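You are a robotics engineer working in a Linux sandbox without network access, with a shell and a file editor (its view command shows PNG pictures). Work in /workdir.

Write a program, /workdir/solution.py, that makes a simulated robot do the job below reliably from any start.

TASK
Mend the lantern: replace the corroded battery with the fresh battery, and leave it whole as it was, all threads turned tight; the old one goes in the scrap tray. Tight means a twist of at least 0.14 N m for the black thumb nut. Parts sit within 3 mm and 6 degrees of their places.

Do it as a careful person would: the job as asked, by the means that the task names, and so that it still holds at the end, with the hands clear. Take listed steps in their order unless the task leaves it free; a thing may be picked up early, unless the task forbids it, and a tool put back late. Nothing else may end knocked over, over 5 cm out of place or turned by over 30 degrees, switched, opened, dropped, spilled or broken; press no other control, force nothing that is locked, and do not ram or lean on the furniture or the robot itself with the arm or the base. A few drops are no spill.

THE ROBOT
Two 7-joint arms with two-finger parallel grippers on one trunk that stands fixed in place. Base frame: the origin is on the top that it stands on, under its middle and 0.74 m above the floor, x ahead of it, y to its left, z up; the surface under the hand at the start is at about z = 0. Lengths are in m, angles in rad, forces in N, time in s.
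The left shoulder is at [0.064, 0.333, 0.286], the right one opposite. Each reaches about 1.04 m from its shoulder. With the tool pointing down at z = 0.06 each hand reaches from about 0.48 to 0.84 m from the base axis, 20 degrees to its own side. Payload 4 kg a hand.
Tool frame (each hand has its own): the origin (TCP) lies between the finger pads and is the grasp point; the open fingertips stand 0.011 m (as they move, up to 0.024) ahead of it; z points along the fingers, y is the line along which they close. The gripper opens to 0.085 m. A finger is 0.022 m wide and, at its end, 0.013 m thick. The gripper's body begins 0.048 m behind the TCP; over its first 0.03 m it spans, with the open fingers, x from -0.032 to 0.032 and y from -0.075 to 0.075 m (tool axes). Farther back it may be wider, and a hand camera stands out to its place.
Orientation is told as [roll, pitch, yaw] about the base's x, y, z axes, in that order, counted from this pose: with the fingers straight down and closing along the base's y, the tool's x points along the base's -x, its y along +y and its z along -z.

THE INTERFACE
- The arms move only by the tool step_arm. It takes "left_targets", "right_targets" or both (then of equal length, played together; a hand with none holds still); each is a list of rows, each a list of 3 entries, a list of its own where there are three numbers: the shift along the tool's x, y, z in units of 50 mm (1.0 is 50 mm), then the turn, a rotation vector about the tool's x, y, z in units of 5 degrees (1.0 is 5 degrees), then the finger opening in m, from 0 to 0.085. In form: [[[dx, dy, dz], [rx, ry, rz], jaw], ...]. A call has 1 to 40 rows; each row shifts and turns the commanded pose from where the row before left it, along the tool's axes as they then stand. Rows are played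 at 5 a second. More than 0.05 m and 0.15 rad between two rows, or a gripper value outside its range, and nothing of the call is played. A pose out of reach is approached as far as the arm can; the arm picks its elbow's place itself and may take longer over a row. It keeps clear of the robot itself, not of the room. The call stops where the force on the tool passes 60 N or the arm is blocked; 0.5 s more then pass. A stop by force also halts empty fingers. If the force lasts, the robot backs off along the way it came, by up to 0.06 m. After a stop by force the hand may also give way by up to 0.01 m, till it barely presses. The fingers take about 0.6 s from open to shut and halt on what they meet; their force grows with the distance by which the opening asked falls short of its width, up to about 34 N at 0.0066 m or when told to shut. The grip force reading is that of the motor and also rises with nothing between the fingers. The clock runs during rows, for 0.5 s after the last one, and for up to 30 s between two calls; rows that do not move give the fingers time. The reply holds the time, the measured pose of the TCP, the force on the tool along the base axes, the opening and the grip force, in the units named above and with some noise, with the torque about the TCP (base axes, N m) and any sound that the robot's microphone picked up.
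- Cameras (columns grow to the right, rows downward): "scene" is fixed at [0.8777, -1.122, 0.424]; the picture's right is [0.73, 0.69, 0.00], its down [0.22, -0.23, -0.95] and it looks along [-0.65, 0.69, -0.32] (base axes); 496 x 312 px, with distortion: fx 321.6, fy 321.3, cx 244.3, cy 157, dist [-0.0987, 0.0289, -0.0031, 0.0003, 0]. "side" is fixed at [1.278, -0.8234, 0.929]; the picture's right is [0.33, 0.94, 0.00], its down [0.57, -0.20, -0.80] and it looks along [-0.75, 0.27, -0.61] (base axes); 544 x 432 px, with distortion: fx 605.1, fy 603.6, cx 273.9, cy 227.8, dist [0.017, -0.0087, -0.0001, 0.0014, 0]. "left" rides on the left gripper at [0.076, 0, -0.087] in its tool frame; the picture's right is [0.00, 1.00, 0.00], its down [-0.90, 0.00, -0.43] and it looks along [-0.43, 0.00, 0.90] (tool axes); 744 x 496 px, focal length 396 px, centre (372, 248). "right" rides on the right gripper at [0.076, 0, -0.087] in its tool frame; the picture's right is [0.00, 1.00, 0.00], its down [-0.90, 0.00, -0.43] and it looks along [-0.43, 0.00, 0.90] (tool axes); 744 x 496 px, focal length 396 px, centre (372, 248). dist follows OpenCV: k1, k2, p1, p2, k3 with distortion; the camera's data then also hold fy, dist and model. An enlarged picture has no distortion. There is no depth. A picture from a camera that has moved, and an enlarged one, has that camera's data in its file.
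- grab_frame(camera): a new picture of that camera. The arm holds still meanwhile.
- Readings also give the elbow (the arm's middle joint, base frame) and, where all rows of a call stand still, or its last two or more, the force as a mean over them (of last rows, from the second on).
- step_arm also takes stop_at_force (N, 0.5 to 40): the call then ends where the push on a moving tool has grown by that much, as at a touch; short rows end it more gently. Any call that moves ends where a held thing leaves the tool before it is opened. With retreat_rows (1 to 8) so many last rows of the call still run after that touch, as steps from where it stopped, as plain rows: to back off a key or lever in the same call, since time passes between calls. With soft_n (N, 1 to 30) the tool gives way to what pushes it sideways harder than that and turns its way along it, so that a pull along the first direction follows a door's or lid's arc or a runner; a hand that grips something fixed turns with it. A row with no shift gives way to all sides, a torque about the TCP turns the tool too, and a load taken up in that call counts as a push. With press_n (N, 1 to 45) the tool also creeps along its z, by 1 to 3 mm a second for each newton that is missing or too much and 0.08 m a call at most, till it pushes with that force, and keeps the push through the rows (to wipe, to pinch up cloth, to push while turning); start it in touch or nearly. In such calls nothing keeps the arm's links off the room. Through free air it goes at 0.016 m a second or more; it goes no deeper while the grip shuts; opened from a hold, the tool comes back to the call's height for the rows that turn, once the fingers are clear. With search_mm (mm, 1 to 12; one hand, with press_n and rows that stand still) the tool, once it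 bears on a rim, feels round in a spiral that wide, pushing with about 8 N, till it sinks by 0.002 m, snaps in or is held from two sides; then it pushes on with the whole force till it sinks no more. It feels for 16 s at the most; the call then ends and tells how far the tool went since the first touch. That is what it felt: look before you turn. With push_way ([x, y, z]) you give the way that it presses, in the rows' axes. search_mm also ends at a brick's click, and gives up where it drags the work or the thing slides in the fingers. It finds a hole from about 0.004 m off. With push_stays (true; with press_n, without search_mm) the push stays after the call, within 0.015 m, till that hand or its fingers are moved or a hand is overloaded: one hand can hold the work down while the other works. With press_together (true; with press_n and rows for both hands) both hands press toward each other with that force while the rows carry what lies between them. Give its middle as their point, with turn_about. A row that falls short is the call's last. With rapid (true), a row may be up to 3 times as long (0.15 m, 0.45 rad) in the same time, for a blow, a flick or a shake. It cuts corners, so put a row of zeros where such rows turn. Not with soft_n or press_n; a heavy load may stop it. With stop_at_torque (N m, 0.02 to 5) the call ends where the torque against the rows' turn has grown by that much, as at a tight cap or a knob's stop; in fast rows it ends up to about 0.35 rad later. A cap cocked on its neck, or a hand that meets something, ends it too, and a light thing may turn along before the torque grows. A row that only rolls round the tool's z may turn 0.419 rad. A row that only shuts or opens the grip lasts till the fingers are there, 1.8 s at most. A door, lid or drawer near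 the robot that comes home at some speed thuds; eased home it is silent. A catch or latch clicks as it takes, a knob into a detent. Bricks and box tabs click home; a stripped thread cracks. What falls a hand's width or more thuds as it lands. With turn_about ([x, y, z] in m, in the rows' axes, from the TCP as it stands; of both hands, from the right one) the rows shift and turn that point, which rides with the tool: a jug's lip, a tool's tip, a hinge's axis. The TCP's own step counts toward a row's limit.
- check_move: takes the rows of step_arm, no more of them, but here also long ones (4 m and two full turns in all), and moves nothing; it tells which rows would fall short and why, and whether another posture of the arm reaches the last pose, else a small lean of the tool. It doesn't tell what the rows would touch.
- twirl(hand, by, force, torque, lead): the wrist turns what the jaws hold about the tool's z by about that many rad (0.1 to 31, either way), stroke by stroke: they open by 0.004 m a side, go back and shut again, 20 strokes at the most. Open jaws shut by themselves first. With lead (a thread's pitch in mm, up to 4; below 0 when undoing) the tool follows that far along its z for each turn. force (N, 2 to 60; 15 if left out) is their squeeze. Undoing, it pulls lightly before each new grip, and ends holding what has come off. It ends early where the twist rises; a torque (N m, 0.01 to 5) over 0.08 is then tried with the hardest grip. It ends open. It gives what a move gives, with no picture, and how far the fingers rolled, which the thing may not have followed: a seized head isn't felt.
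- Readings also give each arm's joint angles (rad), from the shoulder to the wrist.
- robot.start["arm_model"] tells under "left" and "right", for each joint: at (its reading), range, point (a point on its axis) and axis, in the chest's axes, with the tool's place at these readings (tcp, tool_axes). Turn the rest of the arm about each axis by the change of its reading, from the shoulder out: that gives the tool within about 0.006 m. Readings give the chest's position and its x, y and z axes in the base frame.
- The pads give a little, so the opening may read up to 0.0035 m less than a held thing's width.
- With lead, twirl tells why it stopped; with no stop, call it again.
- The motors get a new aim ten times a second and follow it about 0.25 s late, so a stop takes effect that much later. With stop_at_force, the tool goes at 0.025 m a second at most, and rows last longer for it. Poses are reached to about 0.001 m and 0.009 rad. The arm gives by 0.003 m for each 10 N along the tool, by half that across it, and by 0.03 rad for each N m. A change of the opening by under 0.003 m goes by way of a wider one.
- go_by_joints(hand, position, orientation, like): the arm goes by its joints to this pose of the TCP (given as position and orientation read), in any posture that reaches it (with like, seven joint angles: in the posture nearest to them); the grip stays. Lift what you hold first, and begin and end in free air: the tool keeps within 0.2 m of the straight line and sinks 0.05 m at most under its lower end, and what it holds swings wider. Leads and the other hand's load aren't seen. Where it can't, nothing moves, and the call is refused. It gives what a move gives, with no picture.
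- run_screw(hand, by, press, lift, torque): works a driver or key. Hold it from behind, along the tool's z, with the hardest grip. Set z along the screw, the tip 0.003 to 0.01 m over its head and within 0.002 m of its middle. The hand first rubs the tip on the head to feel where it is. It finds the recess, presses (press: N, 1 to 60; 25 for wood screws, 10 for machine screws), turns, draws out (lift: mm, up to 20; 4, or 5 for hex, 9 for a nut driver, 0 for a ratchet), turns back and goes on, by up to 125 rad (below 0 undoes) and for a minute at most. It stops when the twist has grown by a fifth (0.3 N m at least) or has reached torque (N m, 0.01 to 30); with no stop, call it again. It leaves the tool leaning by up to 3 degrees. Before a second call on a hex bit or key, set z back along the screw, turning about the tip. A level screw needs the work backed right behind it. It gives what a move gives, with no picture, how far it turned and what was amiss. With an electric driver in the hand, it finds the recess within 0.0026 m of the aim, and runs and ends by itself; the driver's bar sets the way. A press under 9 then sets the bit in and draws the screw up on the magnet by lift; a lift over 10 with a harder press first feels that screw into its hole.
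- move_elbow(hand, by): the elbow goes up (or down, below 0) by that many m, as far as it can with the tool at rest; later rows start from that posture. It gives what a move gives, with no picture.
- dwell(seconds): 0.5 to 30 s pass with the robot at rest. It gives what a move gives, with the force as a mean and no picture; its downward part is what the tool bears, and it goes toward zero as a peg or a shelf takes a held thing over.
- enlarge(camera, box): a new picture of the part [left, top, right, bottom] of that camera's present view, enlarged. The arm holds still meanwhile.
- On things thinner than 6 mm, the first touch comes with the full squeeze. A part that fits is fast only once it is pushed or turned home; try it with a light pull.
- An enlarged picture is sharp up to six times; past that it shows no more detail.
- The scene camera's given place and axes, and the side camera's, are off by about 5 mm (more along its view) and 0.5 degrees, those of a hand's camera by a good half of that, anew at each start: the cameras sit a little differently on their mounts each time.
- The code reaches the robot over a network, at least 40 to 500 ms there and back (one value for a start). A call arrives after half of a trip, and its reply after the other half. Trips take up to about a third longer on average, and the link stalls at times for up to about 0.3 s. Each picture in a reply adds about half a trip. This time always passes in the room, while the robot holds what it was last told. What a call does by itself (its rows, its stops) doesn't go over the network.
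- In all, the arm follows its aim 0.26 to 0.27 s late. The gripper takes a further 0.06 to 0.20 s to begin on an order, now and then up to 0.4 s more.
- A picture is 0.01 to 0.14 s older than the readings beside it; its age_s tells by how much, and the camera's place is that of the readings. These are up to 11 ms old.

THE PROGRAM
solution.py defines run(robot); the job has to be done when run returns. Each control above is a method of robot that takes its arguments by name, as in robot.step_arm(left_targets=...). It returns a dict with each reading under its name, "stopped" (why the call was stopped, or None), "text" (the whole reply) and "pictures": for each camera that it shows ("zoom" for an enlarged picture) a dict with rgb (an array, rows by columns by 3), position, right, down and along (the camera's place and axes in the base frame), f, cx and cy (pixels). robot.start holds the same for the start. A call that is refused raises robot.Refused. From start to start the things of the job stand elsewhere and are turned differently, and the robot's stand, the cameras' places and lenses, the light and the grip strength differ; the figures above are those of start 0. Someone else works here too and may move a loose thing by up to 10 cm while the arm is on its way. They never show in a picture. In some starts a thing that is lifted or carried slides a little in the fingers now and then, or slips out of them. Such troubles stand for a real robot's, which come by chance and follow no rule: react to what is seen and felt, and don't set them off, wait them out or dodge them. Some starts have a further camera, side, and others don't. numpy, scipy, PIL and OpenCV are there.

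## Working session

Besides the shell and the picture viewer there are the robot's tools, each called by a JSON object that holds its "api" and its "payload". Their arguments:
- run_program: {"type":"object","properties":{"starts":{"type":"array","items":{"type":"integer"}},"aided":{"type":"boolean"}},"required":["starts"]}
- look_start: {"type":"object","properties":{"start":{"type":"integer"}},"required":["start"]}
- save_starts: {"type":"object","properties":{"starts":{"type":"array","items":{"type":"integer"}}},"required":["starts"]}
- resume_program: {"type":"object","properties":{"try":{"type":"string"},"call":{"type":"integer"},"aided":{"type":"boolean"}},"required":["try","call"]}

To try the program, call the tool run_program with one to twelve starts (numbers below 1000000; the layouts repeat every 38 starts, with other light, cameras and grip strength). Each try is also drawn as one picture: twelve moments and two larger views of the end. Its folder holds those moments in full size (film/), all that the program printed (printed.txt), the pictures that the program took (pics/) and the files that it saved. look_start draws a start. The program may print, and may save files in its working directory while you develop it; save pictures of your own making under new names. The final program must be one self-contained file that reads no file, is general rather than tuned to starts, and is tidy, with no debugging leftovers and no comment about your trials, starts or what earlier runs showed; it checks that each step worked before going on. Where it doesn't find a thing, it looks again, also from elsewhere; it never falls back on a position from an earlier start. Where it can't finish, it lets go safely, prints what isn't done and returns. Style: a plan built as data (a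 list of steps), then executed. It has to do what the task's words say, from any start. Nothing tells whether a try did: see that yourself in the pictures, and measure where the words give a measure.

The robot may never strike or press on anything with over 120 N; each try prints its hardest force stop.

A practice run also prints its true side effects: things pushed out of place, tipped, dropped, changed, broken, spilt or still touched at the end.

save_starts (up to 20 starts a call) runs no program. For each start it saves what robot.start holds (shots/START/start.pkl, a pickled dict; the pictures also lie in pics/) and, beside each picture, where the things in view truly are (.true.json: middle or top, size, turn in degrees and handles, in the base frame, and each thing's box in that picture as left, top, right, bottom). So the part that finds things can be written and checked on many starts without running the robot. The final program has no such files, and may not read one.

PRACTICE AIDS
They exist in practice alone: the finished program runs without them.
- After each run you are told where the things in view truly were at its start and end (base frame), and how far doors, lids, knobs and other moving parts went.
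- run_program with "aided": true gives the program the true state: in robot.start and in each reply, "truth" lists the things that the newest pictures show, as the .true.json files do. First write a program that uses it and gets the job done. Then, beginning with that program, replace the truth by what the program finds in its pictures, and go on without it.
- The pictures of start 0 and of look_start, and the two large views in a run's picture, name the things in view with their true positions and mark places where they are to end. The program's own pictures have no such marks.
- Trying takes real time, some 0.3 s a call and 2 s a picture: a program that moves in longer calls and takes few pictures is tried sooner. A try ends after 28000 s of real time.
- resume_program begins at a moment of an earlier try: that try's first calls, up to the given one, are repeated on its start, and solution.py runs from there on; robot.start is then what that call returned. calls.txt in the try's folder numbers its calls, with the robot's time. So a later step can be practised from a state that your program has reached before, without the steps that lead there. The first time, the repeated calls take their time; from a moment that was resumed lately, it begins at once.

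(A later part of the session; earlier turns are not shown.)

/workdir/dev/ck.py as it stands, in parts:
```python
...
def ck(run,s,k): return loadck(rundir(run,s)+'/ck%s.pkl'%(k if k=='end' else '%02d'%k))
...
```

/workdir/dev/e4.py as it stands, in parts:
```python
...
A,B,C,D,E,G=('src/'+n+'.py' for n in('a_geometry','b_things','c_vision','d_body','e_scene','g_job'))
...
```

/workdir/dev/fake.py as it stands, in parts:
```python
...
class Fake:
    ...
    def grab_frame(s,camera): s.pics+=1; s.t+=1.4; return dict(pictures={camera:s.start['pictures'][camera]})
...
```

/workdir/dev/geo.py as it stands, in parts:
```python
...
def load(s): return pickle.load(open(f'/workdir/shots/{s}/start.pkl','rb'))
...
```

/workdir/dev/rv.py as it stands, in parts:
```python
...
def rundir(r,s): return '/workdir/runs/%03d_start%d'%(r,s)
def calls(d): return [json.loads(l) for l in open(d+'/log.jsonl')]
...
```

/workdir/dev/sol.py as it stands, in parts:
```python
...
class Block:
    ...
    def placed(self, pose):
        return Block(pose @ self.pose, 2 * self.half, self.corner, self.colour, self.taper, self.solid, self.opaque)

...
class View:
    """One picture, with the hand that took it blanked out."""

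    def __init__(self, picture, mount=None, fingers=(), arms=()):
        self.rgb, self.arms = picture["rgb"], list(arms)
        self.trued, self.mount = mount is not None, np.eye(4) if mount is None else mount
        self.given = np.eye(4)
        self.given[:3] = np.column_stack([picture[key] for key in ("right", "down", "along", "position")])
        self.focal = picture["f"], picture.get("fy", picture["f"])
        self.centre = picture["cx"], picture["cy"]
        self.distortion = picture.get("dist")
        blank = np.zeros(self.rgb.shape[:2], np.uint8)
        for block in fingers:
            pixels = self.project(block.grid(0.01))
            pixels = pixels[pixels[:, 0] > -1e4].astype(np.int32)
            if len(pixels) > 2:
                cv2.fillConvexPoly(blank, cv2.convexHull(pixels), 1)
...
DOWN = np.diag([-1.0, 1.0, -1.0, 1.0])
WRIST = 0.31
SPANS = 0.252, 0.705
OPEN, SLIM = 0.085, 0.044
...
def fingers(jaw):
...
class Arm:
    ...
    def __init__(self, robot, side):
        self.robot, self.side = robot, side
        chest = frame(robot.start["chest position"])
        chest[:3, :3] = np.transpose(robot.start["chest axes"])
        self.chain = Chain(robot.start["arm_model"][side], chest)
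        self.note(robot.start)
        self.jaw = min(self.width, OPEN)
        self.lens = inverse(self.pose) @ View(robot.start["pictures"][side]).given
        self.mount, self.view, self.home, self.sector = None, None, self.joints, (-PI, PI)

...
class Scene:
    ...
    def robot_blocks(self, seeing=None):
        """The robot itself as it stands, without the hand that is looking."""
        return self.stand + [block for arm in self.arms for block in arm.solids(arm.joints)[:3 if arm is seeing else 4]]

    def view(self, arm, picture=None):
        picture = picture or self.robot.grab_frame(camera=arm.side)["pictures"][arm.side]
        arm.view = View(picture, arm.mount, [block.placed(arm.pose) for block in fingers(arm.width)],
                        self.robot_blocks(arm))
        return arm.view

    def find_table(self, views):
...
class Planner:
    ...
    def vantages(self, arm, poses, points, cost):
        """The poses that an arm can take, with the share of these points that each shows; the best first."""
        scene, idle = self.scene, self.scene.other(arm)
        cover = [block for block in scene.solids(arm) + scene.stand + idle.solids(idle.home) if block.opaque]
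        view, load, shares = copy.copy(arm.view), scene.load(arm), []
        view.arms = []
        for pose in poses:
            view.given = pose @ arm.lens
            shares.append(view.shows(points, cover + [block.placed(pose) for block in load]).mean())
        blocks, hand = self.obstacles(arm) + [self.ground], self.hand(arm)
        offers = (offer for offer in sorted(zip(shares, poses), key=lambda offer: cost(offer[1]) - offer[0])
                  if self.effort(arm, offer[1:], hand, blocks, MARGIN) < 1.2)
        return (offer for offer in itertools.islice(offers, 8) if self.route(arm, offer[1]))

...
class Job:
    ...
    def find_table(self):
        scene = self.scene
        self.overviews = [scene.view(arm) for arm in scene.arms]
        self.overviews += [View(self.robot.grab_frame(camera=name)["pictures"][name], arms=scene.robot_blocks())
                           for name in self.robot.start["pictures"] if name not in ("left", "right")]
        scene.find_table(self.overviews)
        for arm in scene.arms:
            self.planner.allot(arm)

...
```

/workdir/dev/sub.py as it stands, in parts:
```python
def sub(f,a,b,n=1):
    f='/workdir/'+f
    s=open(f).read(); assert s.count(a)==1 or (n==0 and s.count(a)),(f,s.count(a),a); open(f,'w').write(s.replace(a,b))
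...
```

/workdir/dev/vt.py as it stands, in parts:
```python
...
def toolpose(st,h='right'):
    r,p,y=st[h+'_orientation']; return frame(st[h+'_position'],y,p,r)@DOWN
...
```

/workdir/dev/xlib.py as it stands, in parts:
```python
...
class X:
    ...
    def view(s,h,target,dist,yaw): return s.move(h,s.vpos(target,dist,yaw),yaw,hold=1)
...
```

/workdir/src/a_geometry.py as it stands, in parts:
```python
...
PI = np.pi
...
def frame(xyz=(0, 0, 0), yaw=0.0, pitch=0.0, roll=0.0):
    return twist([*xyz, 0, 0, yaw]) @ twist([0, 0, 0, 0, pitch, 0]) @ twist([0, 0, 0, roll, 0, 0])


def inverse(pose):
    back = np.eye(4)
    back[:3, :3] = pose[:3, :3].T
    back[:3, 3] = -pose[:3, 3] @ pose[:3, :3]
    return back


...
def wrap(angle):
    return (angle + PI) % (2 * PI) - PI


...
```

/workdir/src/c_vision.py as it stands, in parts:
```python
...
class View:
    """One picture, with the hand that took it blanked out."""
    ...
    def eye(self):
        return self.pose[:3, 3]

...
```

```bash
cd /workdir; cat dev/tail.py; cat dev/bias.py; cat dev/bias3.py; cat dev/rv.py; cat dev/ck.py; cat dev/sub.py; ls runs | tail -14; ls runs/027_start30
```

```text
# ================================================================ development harness
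import json, os, pickle, sys, time, traceback
cv2.setNumThreads(1)
_LOG = open("log.txt", "a", buffering=1)
_JS = open("log.jsonl", "a", buffering=1)
_TRUE = {"lantern": "red lantern body", "tray": "scrap tray", "leaflet": "leaflet", "fresh battery": "fresh battery",
         "corroded battery": "corroded battery", "bar": "yellow hold-down bar", "deck": "white lamp deck",
         "globe": "clear lantern globe", "hood": "red lantern hood", "first nut": "black thumb nut", "second nut": "black thumb nut"}
_S = dict(n=0, t=0.0, truth=[], pic=0, match=None, cpu=time.process_time())


def _log(*a):
    print(*a, file=_LOG)


def _where():
    return ">".join(f.name for f in traceback.extract_stack()[:-2] if f.filename == __file__ and not f.name.startswith("_")
                    and f.name not in ("run", "play", "line", "f", "<module>"))[-70:]


class _Rec:
    def __init__(s, r):
        s._r, s.start, s.Refused = r, r.start, r.Refused
        _S["truth"] = r.start.get("truth", [])

    def __getattr__(s, n):
        def f(**k):
            t0, cpu = time.time(), time.process_time() - _S["cpu"]
            _S["n"] += 1
            try:
                r = getattr(s._r, n)(**k)
            except s.Refused as e:
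                _log("%4d REFUSED %s %s %s" % (_S["n"], n, _where(), str(e)[:200]))
                raise
            finally:
                _S["cpu"] = time.process_time()
            _S["t"] = r.get("time", _S["t"])
            if r.get("pictures") and "truth" in r:
                _S["truth"] = r["truth"]
            side = k.get("hand") or k.get("camera") or ("left" if "left_targets" in k else "right")
            text = "%4d t%.0f %s %s %s" % (_S["n"], _S["t"], n[:5], side[0], _where())
            if n == "grab_frame":
                _S["pic"] += 1
                text += " pic%d" % _S["pic"]
            else:
                text += " (%.4f %.4f %.4f) y%.2f w%.4f F(%.1f %.1f %.1f)" % (
                    *r[side + "_position"], r[side + "_orientation"][2], r[side + "_grip_width"],
                    *r.get(side + "_mean force", r[side + "_contact_force"]))
                if r.get("stopped"):
                    text += " STOP " + str(r["stopped"])[:110]
                extra = [l for l in r["text"].splitlines() if not l.startswith(("left", "right", "time", "chest", "truth", "head"))]
                if extra and not r.get("stopped"):
                    text += " | " + " ".join(extra)[:200]
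            _log(text + (" cpu%.1f" % cpu if cpu > 1 else ""))
            _JS.write(json.dumps(dict(n=_S["n"], call=n, args=k, real=time.time() - t0, where=_where(),
                                      reply={a: b for a, b in r.items() if a != "pictures"}),
                                 default=lambda o: np.asarray(o).tolist()) + "\n")
            return r
        return f


def _error(thing, pose):
    ts = [t for t in _S["truth"] if t["name"] == _TRUE[thing.name] and "foot_top_z" in t]
    if not ts or pose is None:
        return "(%.4f %.4f %.4f) %.1f" % (*pose[:3, 3], np.degrees(heading(pose))) if pose is not None else "None"
    t = min(ts, key=lambda t: np.linalg.norm(t["centre"][:2] - pose[:2, 3]))
    if thing.name == "leaflet":
        pose = pose @ frame((-0.137, 0.0735, 0))
    off = (pose[:3, 3] - [*t["centre"][:2], t["foot_top_z"][0]]) * 1000
    if thing.name == "bar":
        pose = pose @ frame(yaw=PI / 2)
    turn = (np.degrees(heading(pose)) - t["yaw"] + 90) % 180 - 90
    flip = abs(wrap(heading(pose) - np.radians(t["yaw"]))) > PI / 2
    return "ERR(%.1f %.1f %.1f) %.1f%s tilt %s/%.1f" % (*off, 0 if thing.round else turn, "F" * int(flip), t["tilt"],
                                                         np.degrees(np.arccos(min(pose[2, 2], 1))))


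def _stats(m):
    return "None" if m is None else "%s %d/%d doubt %.1f" % ("good" if m.good else "BAD", m.hits, m.shown, m.doubt[:2].max() * 1000)


def _patch(cls, name, after):
    old = getattr(cls, name)

    def _new(*a, **k):
        r = old(*a, **k)
        after(r, *a, **k)
        return r
    setattr(cls, name, _new)


_patch(Match, "__init__", lambda r, m, *a, **k: _S.update(match=m) if sys._getframe(2).f_code.co_name.startswith("sight") else
       _log("       confirm", _stats(m), np.round(untwist(inverse(a[1]) @ m.pose) * 1000, 1)) if sys._getframe(2).f_code.co_name == "confirm" else
       _log("       match", _stats(m), np.round(untwist(m.mount) * 1000, 1)) if sys._getframe(2).f_code.co_name in ("calibrate",) else None)
_patch(Scene, "sight", lambda r, s, t, *a, **k: _log("       sight", t.name, _stats(r), _error(t, t.pose)))
_patch(Scene, "sight_held", lambda r, s, t, *a, **k: _log("       held", t.name, r.good, _stats(r), _error(t, t.pose),
       "in hand", np.round(t.place[:3, 3] * 1000, 1) if t.held else ""))
_patch(Scene, "search", lambda r, s, t, *a, **k: _log("       search", t.name, _stats(r), _error(t, r.pose) if r else ""))


class _Pickler(pickle.Pickler):
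    def persistent_id(s, o):
        if isinstance(o, _Rec):
            return "robot"
        for name in ("LANTERN", "HOOD", "DECK", "GLOBE", "NUT", "BAR", "FRESH", "CORRODED", "TRAY", "LEAFLET", "FLOOR", "UNEXPLORED"):
            if o is globals().get(name):
                return name
        if isinstance(o, type) and globals().get(o.__name__) is o:
            return o.__name__
        if isinstance(o, np.ndarray) and o.dtype == np.uint8 and o.ndim == 3:
            return ("rgb", o.shape)


def _load(path, robot):
    class U(pickle.Unpickler):
        def persistent_load(s, name):
            return robot if name == "robot" else np.zeros(name[1], np.uint8) if isinstance(name, tuple) else globals()[name]
    return U(open(path, "rb")).load()


def _traced(index, words, step):
    def _step(job, *a):
        _log("==== %d %s (call %d)" % (index, words, _S["n"]))
        if not os.path.exists("ck%02d.pkl" % index):
            _Pickler(open("ck%02d.pkl" % index, "wb")).dump(job)
        try:
            step(job, *a)
        except Trouble as e:
            _log("!!!! TROUBLE", e, [(f.name, f.lineno) for f in traceback.extract_tb(sys.exc_info()[2])][1:])
            raise
        finally:
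            _S["job"] = job
    return _step


_run = run


def run(robot):
    global PLAN, Job
    t0, robot = time.time(), _Rec(robot)
    PLAN = [(words, _traced(i, words, step), *a) for i, (words, step, *a) in enumerate(PLAN)][_FROM:_UPTO]
    if _CK:
        job = _load("/workdir/runs/%s/ck%02d.pkl" % (_CK, _FROM), robot)
        reply = robot.dwell(seconds=0.5)
        for arm in job.scene.arms:
            arm.note(reply)
        real, Job = Job, lambda _: job
    try:
        _run(robot)
    except Exception:
        _log(traceback.format_exc())
        print(traceback.format_exc()[-900:])
    if "job" in _S:
        if _CK:
            Job = real
        _Pickler(open("ckend.pkl", "wb")).dump(_S["job"])
    print("sim %.0f real %.0f cpu %.0f calls %d pics %d" % (_S["t"], time.time() - t0, time.process_time(), _S["n"], _S["pic"]))
from rv import *
import re,sys
for d in sorted(sum([glob.glob('/workdir/runs/%s_start*'%r) for r in sys.argv[1:]],[])):
    C=calls(d); st=dict(geo.load(int(d.split('start')[1])%38)); byn={}
    for c in C:
        st.update(c['reply']); byn[c['n']]=(c,dict(st))
    R={'left':[],'right':[]}; cal={}; n=None; ms=[]
    for l in open(d+'/log.txt'):
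        m=re.match(r'\s*(\d+) t\d+ grab_ (\w) (\S+)',l)
        if m: n=int(m.group(1))
        if l.strip().startswith('match'): cal[byn[n][0]['args']['camera']]=n; R[byn[n][0]['args']['camera']]=[]; ms.append(l.split('doubt')[1][4:].strip())
        m=re.match(r'\s+sight (.*?) good (\d+)/(\d+) doubt \S+ ERR\((\S+) (\S+) ',l)
        if m and n and byn[n][0]['args']['camera'] in cal and int(m.group(2))>0.8*int(m.group(3)):
            side=byn[n][0]['args']['camera']; T=toolpose(byn[n][1],side)
            R[side].append((float(m.group(4)),float(m.group(5)),heading(T),*T[:3,3]))
    for side,r in R.items():
        r=np.array(r)
        if len(r)<15: continue
        r=r[np.abs(r[:,:2]).max(1)<6]
        e=r[:,0]+1j*r[:,1]; A=np.c_[np.ones(len(r)),np.exp(1j*r[:,2])]
        x=np.linalg.lstsq(A,e,rcond=None)[0]
        print(d[14:],side[0],len(r),'base (%.1f %.1f) tool (%.1f %.1f) rms %.2f -> %.2f'%(x[0].real,x[0].imag,x[1].real,x[1].imag,np.sqrt(np.mean(abs(e)**2)),np.sqrt(np.mean(abs(e-A@x)**2))),ms[-1] if side==list(cal)[-1] else '')
from ck import *
import re
for run,s,side in ((27,30,'left'),(27,16,'left'),(27,19,'right')):
    d=rundir(run,s); C=calls(d); st=dict(geo.load(s)); P={}
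    for c in C:
        st.update(c['reply'])
        if c['call']=='grab_frame' and c['args']['camera']==side: P[c['n']]=toolpose(st,side)
    steps={}
    for l in open(d+'/log.txt'):
        m=re.match(r'==== (\d+) .*call (\d+)',l)
        if m: steps.setdefault(int(m.group(1)),int(m.group(2)))
    print(s)
    for k in range(1,19,2):
        try: j=ck(run,s,k)
        except Exception as e: continue
        a=j.scene.arms[side=='right']; T=P[max(n for n in P if n<=steps[k])]
        G=a.view.given; M=inverse(T)@G
        nominal=T@frame((0.076,0,-0.087))
        print(k,'yaw %.2f'%heading(T),T[:3,3],'tool',np.round(M[:3,3]*1000,1),'base',np.round((G-nominal)[:3,3]*1000,1),'rot',np.round(untwist(inverse(a.lens)@M)[3:]*1000,1))
"""Views from a run's folder."""
import sys,os
os.environ['OMP_NUM_THREADS']='1'; os.environ['OPENBLAS_NUM_THREADS']='1'
sys.path.insert(0,'/workdir/dev')
from vt import *
import json,glob,geo,time
from PIL import Image
def rundir(r,s): return '/workdir/runs/%03d_start%d'%(r,s)
def calls(d): return [json.loads(l) for l in open(d+'/log.jsonl')]
def pics(d):
    """list of (call record, picture dict, state) for each grab"""
    C=calls(d); F=sorted(f for f in glob.glob(d+'/pics/*.png') if not os.path.basename(f).startswith('000'))
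    st=dict(geo.load(int(d.split('start')[1])%38)); out=[]; k=0
    for c in C:
        st.update(c['reply'])
        if c['call']=='grab_frame':
            p=json.load(open(F[k][:-3]+'json')); p={a:(np.array(b) if isinstance(b,list) else b) for a,b in p.items()}
            p['rgb']=np.array(Image.open(F[k]).convert('RGB')); k+=1
            out.append((c,p,dict(st)))
    return out
def view(x,mount=np.eye(4)):
    c,p,st=x; cam=c['args']['camera']
    if cam not in('left','right'): return View(p)
    return View(p,mount,[b.placed(toolpose(st,cam)) for b in fingers(st[cam+'_grip_width'])])
def true(x,name,k=0):
    t=[t for t in x[2]['truth'] if name in t['name'] and 'foot_top_z' in t]
    if len(t)<=k: return None
    t=t[k]; return frame((*t['centre'][:2],t['foot_top_z'][0]),np.radians(t['yaw']))
def anytrue(P,name):
    return next((true(x,name) for x in P if true(x,name) is not None),None)
from mkworld import *
import sol
from sol import *
np.set_printoptions(suppress=True,linewidth=200,precision=3)
def ck(run,s,k): return loadck(rundir(run,s)+'/ck%s.pkl'%(k if k=='end' else '%02d'%k))
def names(j,arm,*but):
    s=j.scene; idle=s.other(arm)
    out=[t.name+str(i) for t in s.things.values() if t.known and not any(b in (arm,*but) for b in t.bearers) for i,_ in enumerate(t.blocks)]
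    return out+['stand%d'%i for i in range(len(s.stand))]+['wall']+['idle%d'%i for i in range(4)]
def why(j,arm,pose,hand,*but):
    q=arm.chain.solve(pose); sp=arm.chain.span(pose)
    if q is None: return 'noIK span %.3f roll %.2f'%(sp,wrap(heading(pose)-arm.chain.bearing(pose[:3,3])))
    g=gaps(j.planner.obstacles(arm,*but),arm.balls(q,hand)); N=names(j,arm,*but)
    return 'span %.3f q7 %.2f post %s '%(sp,q[6],j.planner.posture(arm,pose) is not None)+' '.join('%s %.3f'%(N[i],g[i]) for i in np.argsort(g)[:2])
def whyaccess(j,t):
    for _,arm,grip in j.planner.holds(t,t.base):
        tool=t.pose@grip; but=(t,t.base) if t.base is j.lantern else (t,)
        print(t.name,arm.side,t.pose[:3,3],why(j,arm,tool,hand_balls(t.opening),*but),'|',why(j,arm,hover(tool,t.base),hand_balls(t.opening),*but))
def sub(f,a,b,n=1):
    f='/workdir/'+f
    s=open(f).read(); assert s.count(a)==1 or (n==0 and s.count(a)),(f,s.count(a),a); open(f,'w').write(s.replace(a,b))
A,B,C,D,E,F,G=('src/'+n+'.py' for n in('a_geometry','b_things','c_vision','d_body','e_scene','f_planner','g_job'))
def cut(f,start,end,new):
    s=open('/workdir/'+f).read(); assert s.count(start)==1,(start,s.count(start)); a=s.index(start); b=s.index(end,a) if end else len(s)
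    open('/workdir/'+f,'w').write(s[:a]+new+s[b:])
026_start37
026_start9
027_start11
027_start14
027_start16
027_start17
027_start19
027_start20
027_start24
027_start27
027_start29
027_start30
027_start31
027_start32
calls.txt
ck00.pkl
ck01.pkl
ck02.pkl
ck03.pkl
ck04.pkl
ck05.pkl
ck06.pkl
ck07.pkl
ck08.pkl
ck09.pkl
ck10.pkl
ck11.pkl
ck12.pkl
ck13.pkl
ck14.pkl
ck15.pkl
ck16.pkl
ck17.pkl
film.png
log.jsonl
log.txt
printed.txt
solution.py
```

```bash
cd /workdir/dev; python bias3.py; python bias.py 027; head -c 1500 ../runs/027_start30/log.jsonl | head -3; cat ../start0/pics/000_left.json
```

```text
30
1 yaw 3.14 [ 0.54  -0.058  0.303] tool [ 76.2  -2.2 -87.1] base [-0.2 -2.2  0.1] rot [ 0.1 -0.4 -0.1]
3 yaw -0.40 [-0.125  0.161  0.41 ] tool [ 77.4   1.4 -87. ] base [ 0.8 -1.8 -0. ] rot [-1.5  0.7  0.6]
5 yaw -1.73 [-0.015 -0.145  0.15 ] tool [ 78.3  -0.7 -86.5] base [ 0.3 -2.4 -0.5] rot [-3.   1.1  0.6]
7 yaw -0.91 [-0.313  0.055  0.15 ] tool [ 78.1   1.1 -87.1] base [ 0.5 -2.3  0.1] rot [-2.8 -0.5 -0.6]
9 yaw -2.10 [-0.24   0.255  0.162] tool [ 78.3  -1.1 -87.1] base [-0.2 -2.6  0.2] rot [-1.1  1.5  0.7]
11 yaw -0.11 [-0.043 -0.194  0.149] tool [ 77.1   2.4 -87.1] base [ 0.9 -2.5  0.1] rot [-2.7 -1.8 -0.7]
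13 yaw -0.73 [ 0.17  -0.196  0.249] tool [ 77.7   1.3 -87.2] base [ 0.4 -2.1  0. ] rot [-4.   0.3  0.2]
15 yaw -0.73 [ 0.168 -0.195  0.25 ] tool [ 78.    1.6 -87. ] base [ 0.4 -2.5 -0. ] rot [-2.6 -0.1  0.1]
17 yaw 2.41 [ 0.17  -0.197  0.282] tool [ 74.8  -1.1 -87. ] base [ 0.1 -1.6  0. ] rot [-0.5  0.1 -0.6]
16
1 yaw 3.14 [ 0.543 -0.03   0.303] tool [ 78.7   0.6 -87. ] base [-2.7  0.6  0. ] rot [-0.1  0.1  0. ]
19
1 yaw 3.14 [0.376 0.009 0.339] tool [ 76.1  -0.3 -86.8] base [-0.1 -0.3 -0.2] rot [-0.3  0.3 -0.6]
3 yaw 0.80 [-0.175 -0.246  0.41 ] tool [ 76.3   0.5 -87. ] base [ 0.6 -0.1  0. ] rot [ 0.3  2.7 -0.4]
5 yaw 1.63 [0.035 0.145 0.15 ] tool [ 75.8   0.5 -87.4] base [ 0.5 -0.1  0.4] rot [-0.6  0.8  1.2]
7 yaw 1.68 [-0.29 -0.38  0.15] tool [ 75.6  -0.2 -87.1] base [-0.1 -0.4  0.1] rot [0.4 3.1 0.3]
9 yaw 1.82 [-0.29  -0.131  0.162] tool [ 75.9  -0.  -87.3] base [ 0.  -0.1  0.3] rot [0.1 3.3 0.3]
11 yaw 1.51 [0.083 0.116 0.15 ] tool [ 75.8   0.3 -87. ] base [ 0.3 -0.2 -0. ] rot [-0.7  2.5  0.2]
13 yaw -1.57 [0.196 0.091 0.25 ] tool [ 76.8  -0.5 -86.9] base [ 0.5 -0.8 -0.2] rot [ 0.   1.  -1.8]
15 yaw 1.56 [0.197 0.093 0.25 ] tool [ 75.7   0.3 -87. ] base [ 0.3 -0.3  0. ] rot [0.  1.7 0.3]
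17 yaw -1.58 [0.198 0.092 0.282] tool [ 76.7  -0.3 -86.8] base [ 0.3 -0.7 -0.2] rot [ 0.7 -0.3 -2.3]
027_start11 r 92 base (0.3 -0.6) tool (0.0 -0.0) rms 1.09 -> 0.81 [-1.  -0.2  1.5  1.5  1.6  0.7]
027_start14 r 88 base (-0.3 0.4) tool (0.0 0.2) rms 1.35 -> 1.27 [ 2.1  0.9 -0.5  1.7  2.8  1.3]
027_start16 l 85 base (-2.1 0.3) tool (-0.2 -0.0) rms 2.30 -> 0.76 
027_start17 r 93 base (-0.4 -0.3) tool (0.2 -0.1) rms 0.80 -> 0.65 [-1.6 -0.3 -4.9  1.1 -7.5 -3.1]
027_start19 r 78 base (0.5 -1.0) tool (-0.0 0.3) rms 1.31 -> 0.75 
027_start20 r 40 base (0.2 -0.4) tool (0.0 -0.2) rms 1.02 -> 0.84 [ 1.1  2.5  0.3 -6.9 -0.2 -0.5]
027_start24 r 81 base (0.7 -0.1) tool (-0.2 0.2) rms 1.02 -> 0.74 [-1.8  0.8  0.4  2.6 -2.2 -0.1]
027_start27 r 80 base (-0.3 -0.0) tool (-0.3 0.1) rms 0.79 -> 0.64 [0.8 0.3 2.3 0.3 6.4 2.9]
027_start29 r 84 base (-0.1 0.4) tool (-0.1 0.1) rms 0.86 -> 0.69 [ 2.  -0.2  5.9 -0.  -2.1 -1.5]
027_start30 l 116 base (0.3 -2.2) tool (-0.3 0.2) rms 2.26 -> 0.84 [-1.6 -0.8  3.1 -1.8  2.6  2.3]
027_start31 r 85 base (-0.7 0.5) tool (0.4 -0.1) rms 1.20 -> 0.85 [-2.1  0.6  4.5 -4.1 -2.3 -0.7]
027_start32 l 89 base (-0.8 1.1) tool (-0.2 0.2) rms 1.69 -> 0.89 
{"n": 1, "call": "grab_frame", "args": {"camera": "left"}, "real": 2.0851645469665527, "where": "attempt>find_table>view", "reply": {"stopped": null, "text": "taken", "taken": "", "truth": [{"name": "red lantern body", "centre": [0.165, -0.246, 0.08], "size": [0.156, 0.1, 0.159], "yaw": -44.0, "tilt": 0, "foot_top_z": [0.0, 0.159]}, {"name": "fresh battery", "centre": [0.374, -0.324, 0.024], "size": [0.105, 0.047, 0.047], "yaw": -138.0, "tilt": 0, "foot_top_z": [0.0, 0.047]}, {"name": "white lamp deck", "centre": [0.165, -0.246, 0.101], "size": [0.156, 0.1, 0.066], "yaw": -44.0, "tilt": 0, "foot_top_z": [0.068, 0.134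]}, {"name": "clear lantern globe", "centre": [0.165, -0.246, 0.107], "size": [0.058, 0.058, 0.07], "yaw": -44.0, "tilt": 0, "foot_top_z": [0.072, 0.142]}, {"name": "red lantern hood", "centre": [0.165, -0.246, 0.159], "size": [0.156, 0.1, 0.044], "yaw": -44.0, "tilt": 0, "foot_top_z": [0.137, 0.181]}, {"name": "black thumb nut", "centre": [0.119, -0.202, 0.161], "size": [0.022, 0.022, 0.018], "yaw": -44.0, "tilt": 0, "foot_top_z": [0.152, 0.17]}, {"name": "black thumb nut", "centre": [0.212, -0.291, 0.161], "size": [0.022, 0.022, 0.018], "yaw": -44.0, "tilt": 0, "foot_top_z": [0.152, 0.17]}, {"name": "scrap", "top": [0.249, -0.482, 0.004], "size": [0.164, 0.124], "yaw": -84.0}, {"name": "leaflet", "centre": [0.41, -0.073, 0.133], "size": [0.42, 0.193, 0.265], "yaw": -44.0, "tilt": 0, "foot_top_z": [0.0, 0.265]}, {"name": "scrap tray", "centre": [0.249, -0.482, 0.{"position": [0.2968, -0.0574, 0.4372], "right": [-0.0004, 1.0, -0.0006], "down": [0.9022, 0.0006, 0.4313], "along": [0.4313, -0.0004, -0.9022], "f": 395.9, "cx": 372.0, "cy": 248.0, "age_s": 0.112}
```

```bash
cd /workdir/dev; cat > t1.py <<'E'
from ck import *
# nominal lens from the shots, and steadiness of the idle arm
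L=[]
for s in range(38):
    st=geo.load(s)
    for side in ('left','right'):
        T=toolpose(st,side); G=View(st['pictures'][side]).given
        L.append(np.r_[(inverse(T)@G)[:3,3],Rotation.from_matrix((inverse(T)@G)[:3,:3]).as_rotvec(), np.arctan2(-(inverse(T)@G)[0,2],(inverse(T)@G)[2,2])])
L=np.array(L); np.set_printoptions(precision=5); print(L.mean(0),L.std(0),L.std(0)/np.sqrt(len(L)))
C=calls(rundir(27,30))
R=np.array([c['reply']['right_position']+c['reply']['right_orientation'] for c in C[300:400] if 'right_position' in c['reply']])
print(R[:12]); print(R.std(0))
print([k for k in C[300]['reply']])
E
python t1.py; grep -n "grab_" -B1 -A2 ../runs/027_start30/log.txt | sed -n 100,130p
```

```text
[ 0.07625  0.00007 -0.08692 -0.34881 -0.34872  1.54273  0.44471] [0.00103 0.00092 0.00018 0.001   0.00092 0.00087 0.00089] [0.00012 0.00011 0.00002 0.00012 0.00011 0.0001  0.0001 ]
[[ 0.049  -0.7098  0.3993 -0.005  -0.002   1.541 ]
 [ 0.049  -0.7098  0.3993 -0.005  -0.002   1.541 ]
 [ 0.049  -0.7098  0.3993 -0.005  -0.002   1.541 ]
 [ 0.049  -0.7098  0.3993 -0.005  -0.002   1.541 ]
 [ 0.049  -0.7098  0.3993 -0.005  -0.002   1.541 ]
 [ 0.049  -0.7098  0.3993 -0.005  -0.002   1.541 ]
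 [ 0.049  -0.7098  0.3993 -0.005  -0.002   1.541 ]
 [ 0.049  -0.7099  0.3992 -0.005  -0.002   1.541 ]
 [ 0.049  -0.7098  0.3993 -0.005  -0.002   1.541 ]
 [ 0.049  -0.7098  0.3993 -0.005  -0.002   1.541 ]
 [ 0.049  -0.7098  0.3993 -0.005  -0.002   1.541 ]
 [ 0.049  -0.7098  0.3993 -0.005  -0.002   1.541 ]]
[0.14169 0.23242 0.13727 0.00864 0.04729 2.2199 ]
['stopped', 'text', 'time', 'left_position', 'left_orientation', 'left_contact_force', 'left_wrist_torque', 'left_grip_width', 'left_finger_force', 'left_joint angles', 'left_elbow', 'right_position', 'right_orientation', 'right_contact_force', 'right_wrist_torque', 'right_grip_width', 'right_finger_force', 'right_joint angles', 'right_elbow', "left joints allow a turn about the tool's z of", 'chest position', 'chest axes', 'truth']
--
186- 139 t474 go_by l attempt>take_off>pick_up>take>reach_for>hover_over>travel>move>swing (0.1206 -0.1471 0.2792) y-0.40 w0.0346 F(-0.5 -0.3 -0.2)
187: 140 t474 grab_ l attempt>take_off>pick_up>take>reach_for>hover_over>view pic29
188-       sight lantern good 133/137 doubt 0.1 ERR(0.2 -2.2 -0.0) 0.6 tilt 0/0.0
189-       sight second nut good 31/31 doubt 0.2 ERR(0.2 -2.5 -0.0) 0.0 tilt 0/0.0
--
191- 142 t479 step_ l attempt>take_off>pick_up>take>reach_for (0.1233 -0.1480 0.2103) y-0.41 w0.0346 F(0.4 -0.9 0.2)
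192: 143 t479 grab_ l attempt>take_off>pick_up>take>reach_for>view pic30
193-       sight lantern good 128/135 doubt 0.1 ERR(0.1 -2.3 -0.0) 0.6 tilt 0/0.0
194-       sight second nut good 40/40 doubt 0.1 ERR(0.3 -2.7 -0.0) 0.0 tilt 0/0.0
195- 144 t482 step_ l attempt>take_off>pick_up>take>reach_for (0.1224 -0.1490 0.1786) y-0.42 w0.0346 F(0.2 0.3 -1.1)
196: 145 t482 grab_ l attempt>take_off>pick_up>take>reach_for>view pic31
197-       sight lantern good 108/114 doubt 0.2 ERR(-0.1 -2.8 -0.0) 0.1 tilt 0/0.0
198-       sight second nut good 42/46 doubt 0.1 ERR(0.6 -2.9 -0.0) 0.0 tilt 0/0.0
--
241- 188 t656 step_ l attempt>take_off>pick_up>take>go (0.1229 -0.1480 0.2875) y-1.95 w0.0212 F(0.3 -0.2 -0.6)
242: 189 t656 grab_ l attempt>take_off>pick_up>take>sight_held>view pic32
243-       held second nut True good 19/30 doubt 0.5 ERR(-0.0 -0.3 3.0) 0.0 tilt 0/0.3 in hand [-0.3  0.2 23.5]
244- 190 t663 go_by l attempt>take_off>set_aside>put>travel>move>swing (0.1603 -0.0442 0.1502) y-2.25 w0.0212 F(-0.1 -0.1 0.1) cpu3.3
245: 191 t663 grab_ l attempt>take_off>set_aside>put>sight_held>view pic33
246-       held second nut True good 18/31 doubt 0.5 ERR(0.6 0.2 3.9) 0.0 tilt 0/0.2 in hand [-0.3  0.6 23.3]
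247- 192 t668 step_ l attempt>take_off>set_aside>put>set_down>go (0.1599 -0.0441 0.0543) y-2.25 w0.0212 F(0.3 0.2 -1.3)
--
254- 198 t685 go_by l attempt>take_off>pick_up>take>reach_for>hover_over>travel>move>swing (0.1691 -0.1930 0.2830) y2.38 w0.0343 F(-0.1 0.3 0.4)
255: 199 t685 grab_ l attempt>take_off>pick_up>take>reach_for>hover_over>view pic34
256-       sight lantern good 89/92 doubt 0.1 ERR(1.0 -2.7 -0.0) 0.3 tilt 0/0.0
257-       sight hood good 89/92 doubt 0.1 ERR(0.0 -1.7 -0.0) 0.3 tilt 0/0.0
--
259- 201 t690 step_ l attempt>take_off>pick_up>take>reach_for (0.1715 -0.1929 0.2201) y2.41 w0.0403 F(0.5 0.4 0.9)
260: 202 t690 grab_ l attempt>take_off>pick_up>take>reach_for>view pic35
261-       sight lantern good 88/95 doubt 0.1 ERR(1.2 -2.7 -0.0) 0.3 tilt 0/0.0
```

```bash
cd /workdir/dev; cat > t1.py <<'E'
from ck import *
import collections
D=collections.defaultdict(list)
for s in (30,16,19,11,27):
    C=[c for c in calls(rundir(27,s)) if 'left_position' in c['reply']]
    for a,b in zip(C,C[1:]):
        sa=a['args'].get('hand') or ('left' if 'left_targets' in a['args'] else 'right')
        sb=b['args'].get('hand') or ('left' if 'left_targets' in b['args'] else 'right')
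        still = sa!=sb or (b['where'].endswith('grip') and b['reply'][sb+'_finger_force']<1 and a['reply'][sb+'_finger_force']<1)
        if still:
            D[a['call'],sa==sb].append(np.r_[np.subtract(b['reply'][sa+'_position'],a['reply'][sa+'_position']),wrap(np.subtract(b['reply'][sa+'_orientation'],a['reply'][sa+'_orientation']))]*1000)
for k,v in D.items(): print(k,len(v),np.sqrt(np.mean(np.square(v),0)), np.median(np.abs(v),0))
E
python t1.py
```

```text
('go_by_joints', False) 54 [0.253 0.188 0.18  1.147 1.045 1.298] [0.2 0.1 0.1 0.  0.  1. ]
('go_by_joints', True) 101 [0.201 0.224 0.257 1.286 1.286 2.441] [0.1 0.1 0.1 0.  0.  0. ]
('step_arm', True) 40 [0.072 0.173 0.194 0.524 0.894 0.447] [0.  0.  0.1 0.  0.  0. ]
```

```bash
cd /workdir/dev; cat > t1.py <<'E'
from ck import *
import re
rows=[]
LENS=frame((0.076,0,-0.087),pitch=-0.4447)@frame(yaw=PI/2)
for s in (16,17,20,27,29,30,31,32,11,14,19,24):
    d=rundir(27,s); C=calls(d); st=dict(geo.load(s)); P={'left':{},'right':{}}
    for c in C:
        st.update(c['reply'])
        if c['call']=='grab_frame' and c['args']['camera'] in P: P[c['args']['camera']][c['n']]=toolpose(st,c['args']['camera'])
    steps={}
    for l in open(d+'/log.txt'):
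        m=re.match(r'==== (\d+) .*call (\d+)',l)
        if m: steps.setdefault(int(m.group(1)),int(m.group(2)))
    seen=set()
    for k in range(1,23):
        try: j=ck(27,s,k)
        except Exception as e: continue
        for a in j.scene.arms:
            n=max(n for n in P[a.side] if n<=steps[k])
            if n in seen: continue
            seen.add(n); T=P[a.side][n]@LENS; G=a.view.given
            rows.append(((s,a.side),P[a.side][n][:3,:3],(G-T)[:3,3]*1000,Rotation.from_matrix(G[:3,:3]@T[:3,:3].T).as_rotvec()*1000))
keys=sorted({r[0] for r in rows})
for col in (2,3):
    A=np.zeros((len(rows),3,3+3*len(keys)))
    for i,r in enumerate(rows):
        A[i,:,:3]=r[1]; k=keys.index(r[0]); A[i,:,3+3*k:6+3*k]=np.eye(3)
    A=A.reshape(-1,A.shape[2]); b=np.concatenate([r[col] for r in rows])
    A2=np.vstack([A,0.2*np.eye(A.shape[1])[3:]]); b2=np.r_[b,np.zeros(A.shape[1]-3)]
    x=np.linalg.lstsq(A2,b2,rcond=None)[0]; res=(b-A@x).reshape(-1,3)
    print('tool',x[:3],'res rms',np.sqrt((res**2).mean(0)),'max',np.abs(res).max(0),'base std',x[3:].reshape(-1,3).std(0))
print(LENS)
E
python t1.py
```

```text
tool [ 0.321 -0.009  0.208] res rms [0.179 0.181 0.207] max [0.62  0.629 0.836] base std [0.866 0.954 0.112]
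tool [ 0.009 -0.064  0.203] res rms [0.678 0.61  0.653] max [2.465 1.747 1.897] base std [0.558 0.933 0.684]
[[ 0.    -0.903 -0.43   0.076]
 [ 1.     0.     0.     0.   ]
 [ 0.    -0.43   0.903 -0.087]
 [ 0.     0.     0.     1.   ]]
```

```bash
cd /workdir/dev; cat > t2.py <<'E'
from sub import *
sub(C,'''    """One picture, with the hand that took it blanked out."""

    def __init__(self, picture, mount=None, fingers=(), arms=()):
        self.rgb, self.arms = picture["rgb"], list(arms)
        self.trued, self.mount = mount is not None, np.eye(4) if mount is None else mount
        self.given = np.eye(4)
        self.given[:3] = np.column_stack([picture[key] for key in ("right", "down", "along", "position")])
''','''    """One picture, with the hand that took it blanked out. The camera sits off its given pose by `mount`."""

    def __init__(self, picture, arms=(), given=None, mount=None, fingers=()):
        self.rgb, self.arms, self.given = picture["rgb"], list(arms), given
        self.trued, self.mount = mount is not None, np.eye(4) if mount is None else mount
        if given is None:
            self.given = np.eye(4)
            self.given[:3] = np.column_stack([picture[key] for key in ("right", "down", "along", "position")])
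''')
sub(D,'''        self.lens = inverse(self.pose) @ View(robot.start["pictures"][side]).given
''','')
sub(D,'''WRIST = 0.31
''','''LENS = frame((0.076, 0, -0.087), pitch=-0.4447) @ frame(yaw=PI / 2)
WRIST = 0.31
''')
sub(E,'''    def view(self, arm, picture=None):
        picture = picture or self.robot.grab_frame(camera=arm.side)["pictures"][arm.side]
        arm.view = View(picture, arm.mount, [block.placed(arm.pose) for block in fingers(arm.width)],
                        self.robot_blocks(arm))
        return arm.view
''','''    def view(self, arm):
        """A new picture by a hand's camera, placed by the tool's pose: that is known better than the camera's."""
        picture = self.robot.grab_frame(camera=arm.side)["pictures"][arm.side]
        arm.view = View(picture, self.robot_blocks(arm), arm.pose @ LENS, arm.mount,
                        [block.placed(arm.pose) for block in fingers(arm.width)])
        return arm.view
''')
sub(F,'arm.lens','LENS',0)
sub(G,'''View(self.robot.grab_frame(camera=name)["pictures"][name], arms=scene.robot_blocks())''','''View(self.robot.grab_frame(camera=name)["pictures"][name], scene.robot_blocks())''')
E
python t2.py; grep -n "View(" *.py | grep -v "^sol.py"; cd ..; cat runs/027_start30/printed.txt; grep -n "====\|TROUBLE" runs/027_start30/log.txt | cut -c1-200 | sed -n 17,70p
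```

```text
fake.py:31:    v2=View(dict(rgb=v.rgb,right=v.given[:3,0],down=v.given[:3,1],along=v.given[:3,2],position=v.given[:3,3],f=396,cx=372,cy=248),np.eye(4),[b.placed(arm.pose) for b in fingers(arm.width)],v.arms)
rv.py:23:    if cam not in('left','right'): return View(p)
rv.py:24:    return View(p,mount,[b.placed(toolpose(st,cam)) for b in fingers(st[cam+'_grip_width'])])
t2.py:18:sub(D,'''        self.lens = inverse(self.pose) @ View(robot.start["pictures"][side]).given
t2.py:26:        arm.view = View(picture, arm.mount, [block.placed(arm.pose) for block in fingers(arm.width)],
t2.py:32:        arm.view = View(picture, self.robot_blocks(arm), arm.pose @ LENS, arm.mount,
t2.py:37:sub(G,'''View(self.robot.grab_frame(camera=name)["pictures"][name], arms=scene.robot_blocks())''','''View(self.robot.grab_frame(camera=name)["pictures"][name], scene.robot_blocks())''')
v4.py:13:        vs.append(View(p,np.eye(4),f,arms))
vt.py:10:    return View(d['pic'],mount,[b.placed(T) for b in fingers(st[d['cam']+'_grip_width'])])
To put in the fresh battery: the fingers do not get round the fresh battery.
To put in the fresh battery: the fresh battery has moved.
To put in the fresh battery: the fresh battery has moved.
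To screw on the second nut: the fingers do not get round the second nut.
To screw on the second nut: the fingers do not get round the second nut.
To screw on the first nut: the nut did not take the thread.
To screw on the first nut: no grip takes the first nut to the lantern.
To screw on the first nut: no grip takes the first nut to the lantern.
To screw on the first nut: no grip takes the first nut to the lantern.
To screw on the first nut: there is no free place for the first nut.
To screw on the first nut: there is no free place for the first nut.
To screw on the first nut: there is no free place for the first nut.
To screw on the first nut: there is no free place for the first nut.
To let go: there is no free place for the first nut.
To let go: there is no free place for the first nut.
To let go: there is no free place for the first nut.
To let go: there is no free place for the first nut.
To let go: there is no free place for the first nut.
To let go: there is no free place for the first nut.
To let go: there is no free place for the first nut.
To let go: there is no free place for the first nut.
Not done: screw on the first nut; tighten the first nut; tighten the second nut; return the lantern to its place; take the hands away.
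sim 2318 real 3143 cpu 196 calls 940 pics 217
493:==== 12 put in the fresh battery (call 365)
516:!!!! TROUBLE the fresh battery has moved [('put_in', 1708), ('bring', 1559), ('pick_up', 1486), ('take', 1439), ('reach_for', 1425), ('expect', 1403)]
518:==== 12 put in the fresh battery (call 380)
595:==== 13 put back the bar (call 437)
637:==== 14 put back the deck (call 466)
686:==== 15 put back the globe (call 503)
725:==== 16 put back the hood (call 530)
768:==== 17 screw on the second nut (call 561)
783:!!!! TROUBLE the fingers do not get round the second nut [('put_in', 1708), ('bring', 1559), ('pick_up', 1486), ('take', 1439), ('reach_for', 1424)]
785:==== 17 screw on the second nut (call 571)
800:!!!! TROUBLE the fingers do not get round the second nut [('put_in', 1708), ('bring', 1559), ('pick_up', 1486), ('take', 1439), ('reach_for', 1424)]
802:==== 17 screw on the second nut (call 581)
872:==== 18 screw on the first nut (call 637)
923:!!!! TROUBLE the nut did not take the thread [('put_in', 1708), ('bring', 1568), ('put', 1538), ('screw_on', 1635)]
925:==== 18 screw on the first nut (call 677)
1007:!!!! TROUBLE no grip takes the first nut to the lantern [('put_in', 1708), ('bring', 1570)]
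1008:==== 18 screw on the first nut (call 741)
1115:!!!! TROUBLE no grip takes the first nut to the lantern [('put_in', 1708), ('bring', 1570)]
1116:==== 18 screw on the first nut (call 825)
1213:!!!! TROUBLE no grip takes the first nut to the lantern [('put_in', 1708), ('bring', 1570)]
1214:==== 18 screw on the first nut (call 900)
1258:!!!! TROUBLE there is no free place for the first nut [('put_in', 1708), ('bring', 1569), ('set_aside', 1547)]
1259:==== 18 screw on the first nut (call 933)
1264:!!!! TROUBLE there is no free place for the first nut [('put_in', 1708), ('bring', 1569), ('set_aside', 1547)]
1265:==== 18 screw on the first nut (call 936)
1269:!!!! TROUBLE there is no free place for the first nut [('put_in', 1708), ('bring', 1569), ('set_aside', 1547)]
1270:==== 18 screw on the first nut (call 938)
1274:!!!! TROUBLE there is no free place for the first nut [('put_in', 1708), ('bring', 1569), ('set_aside', 1547)]
```

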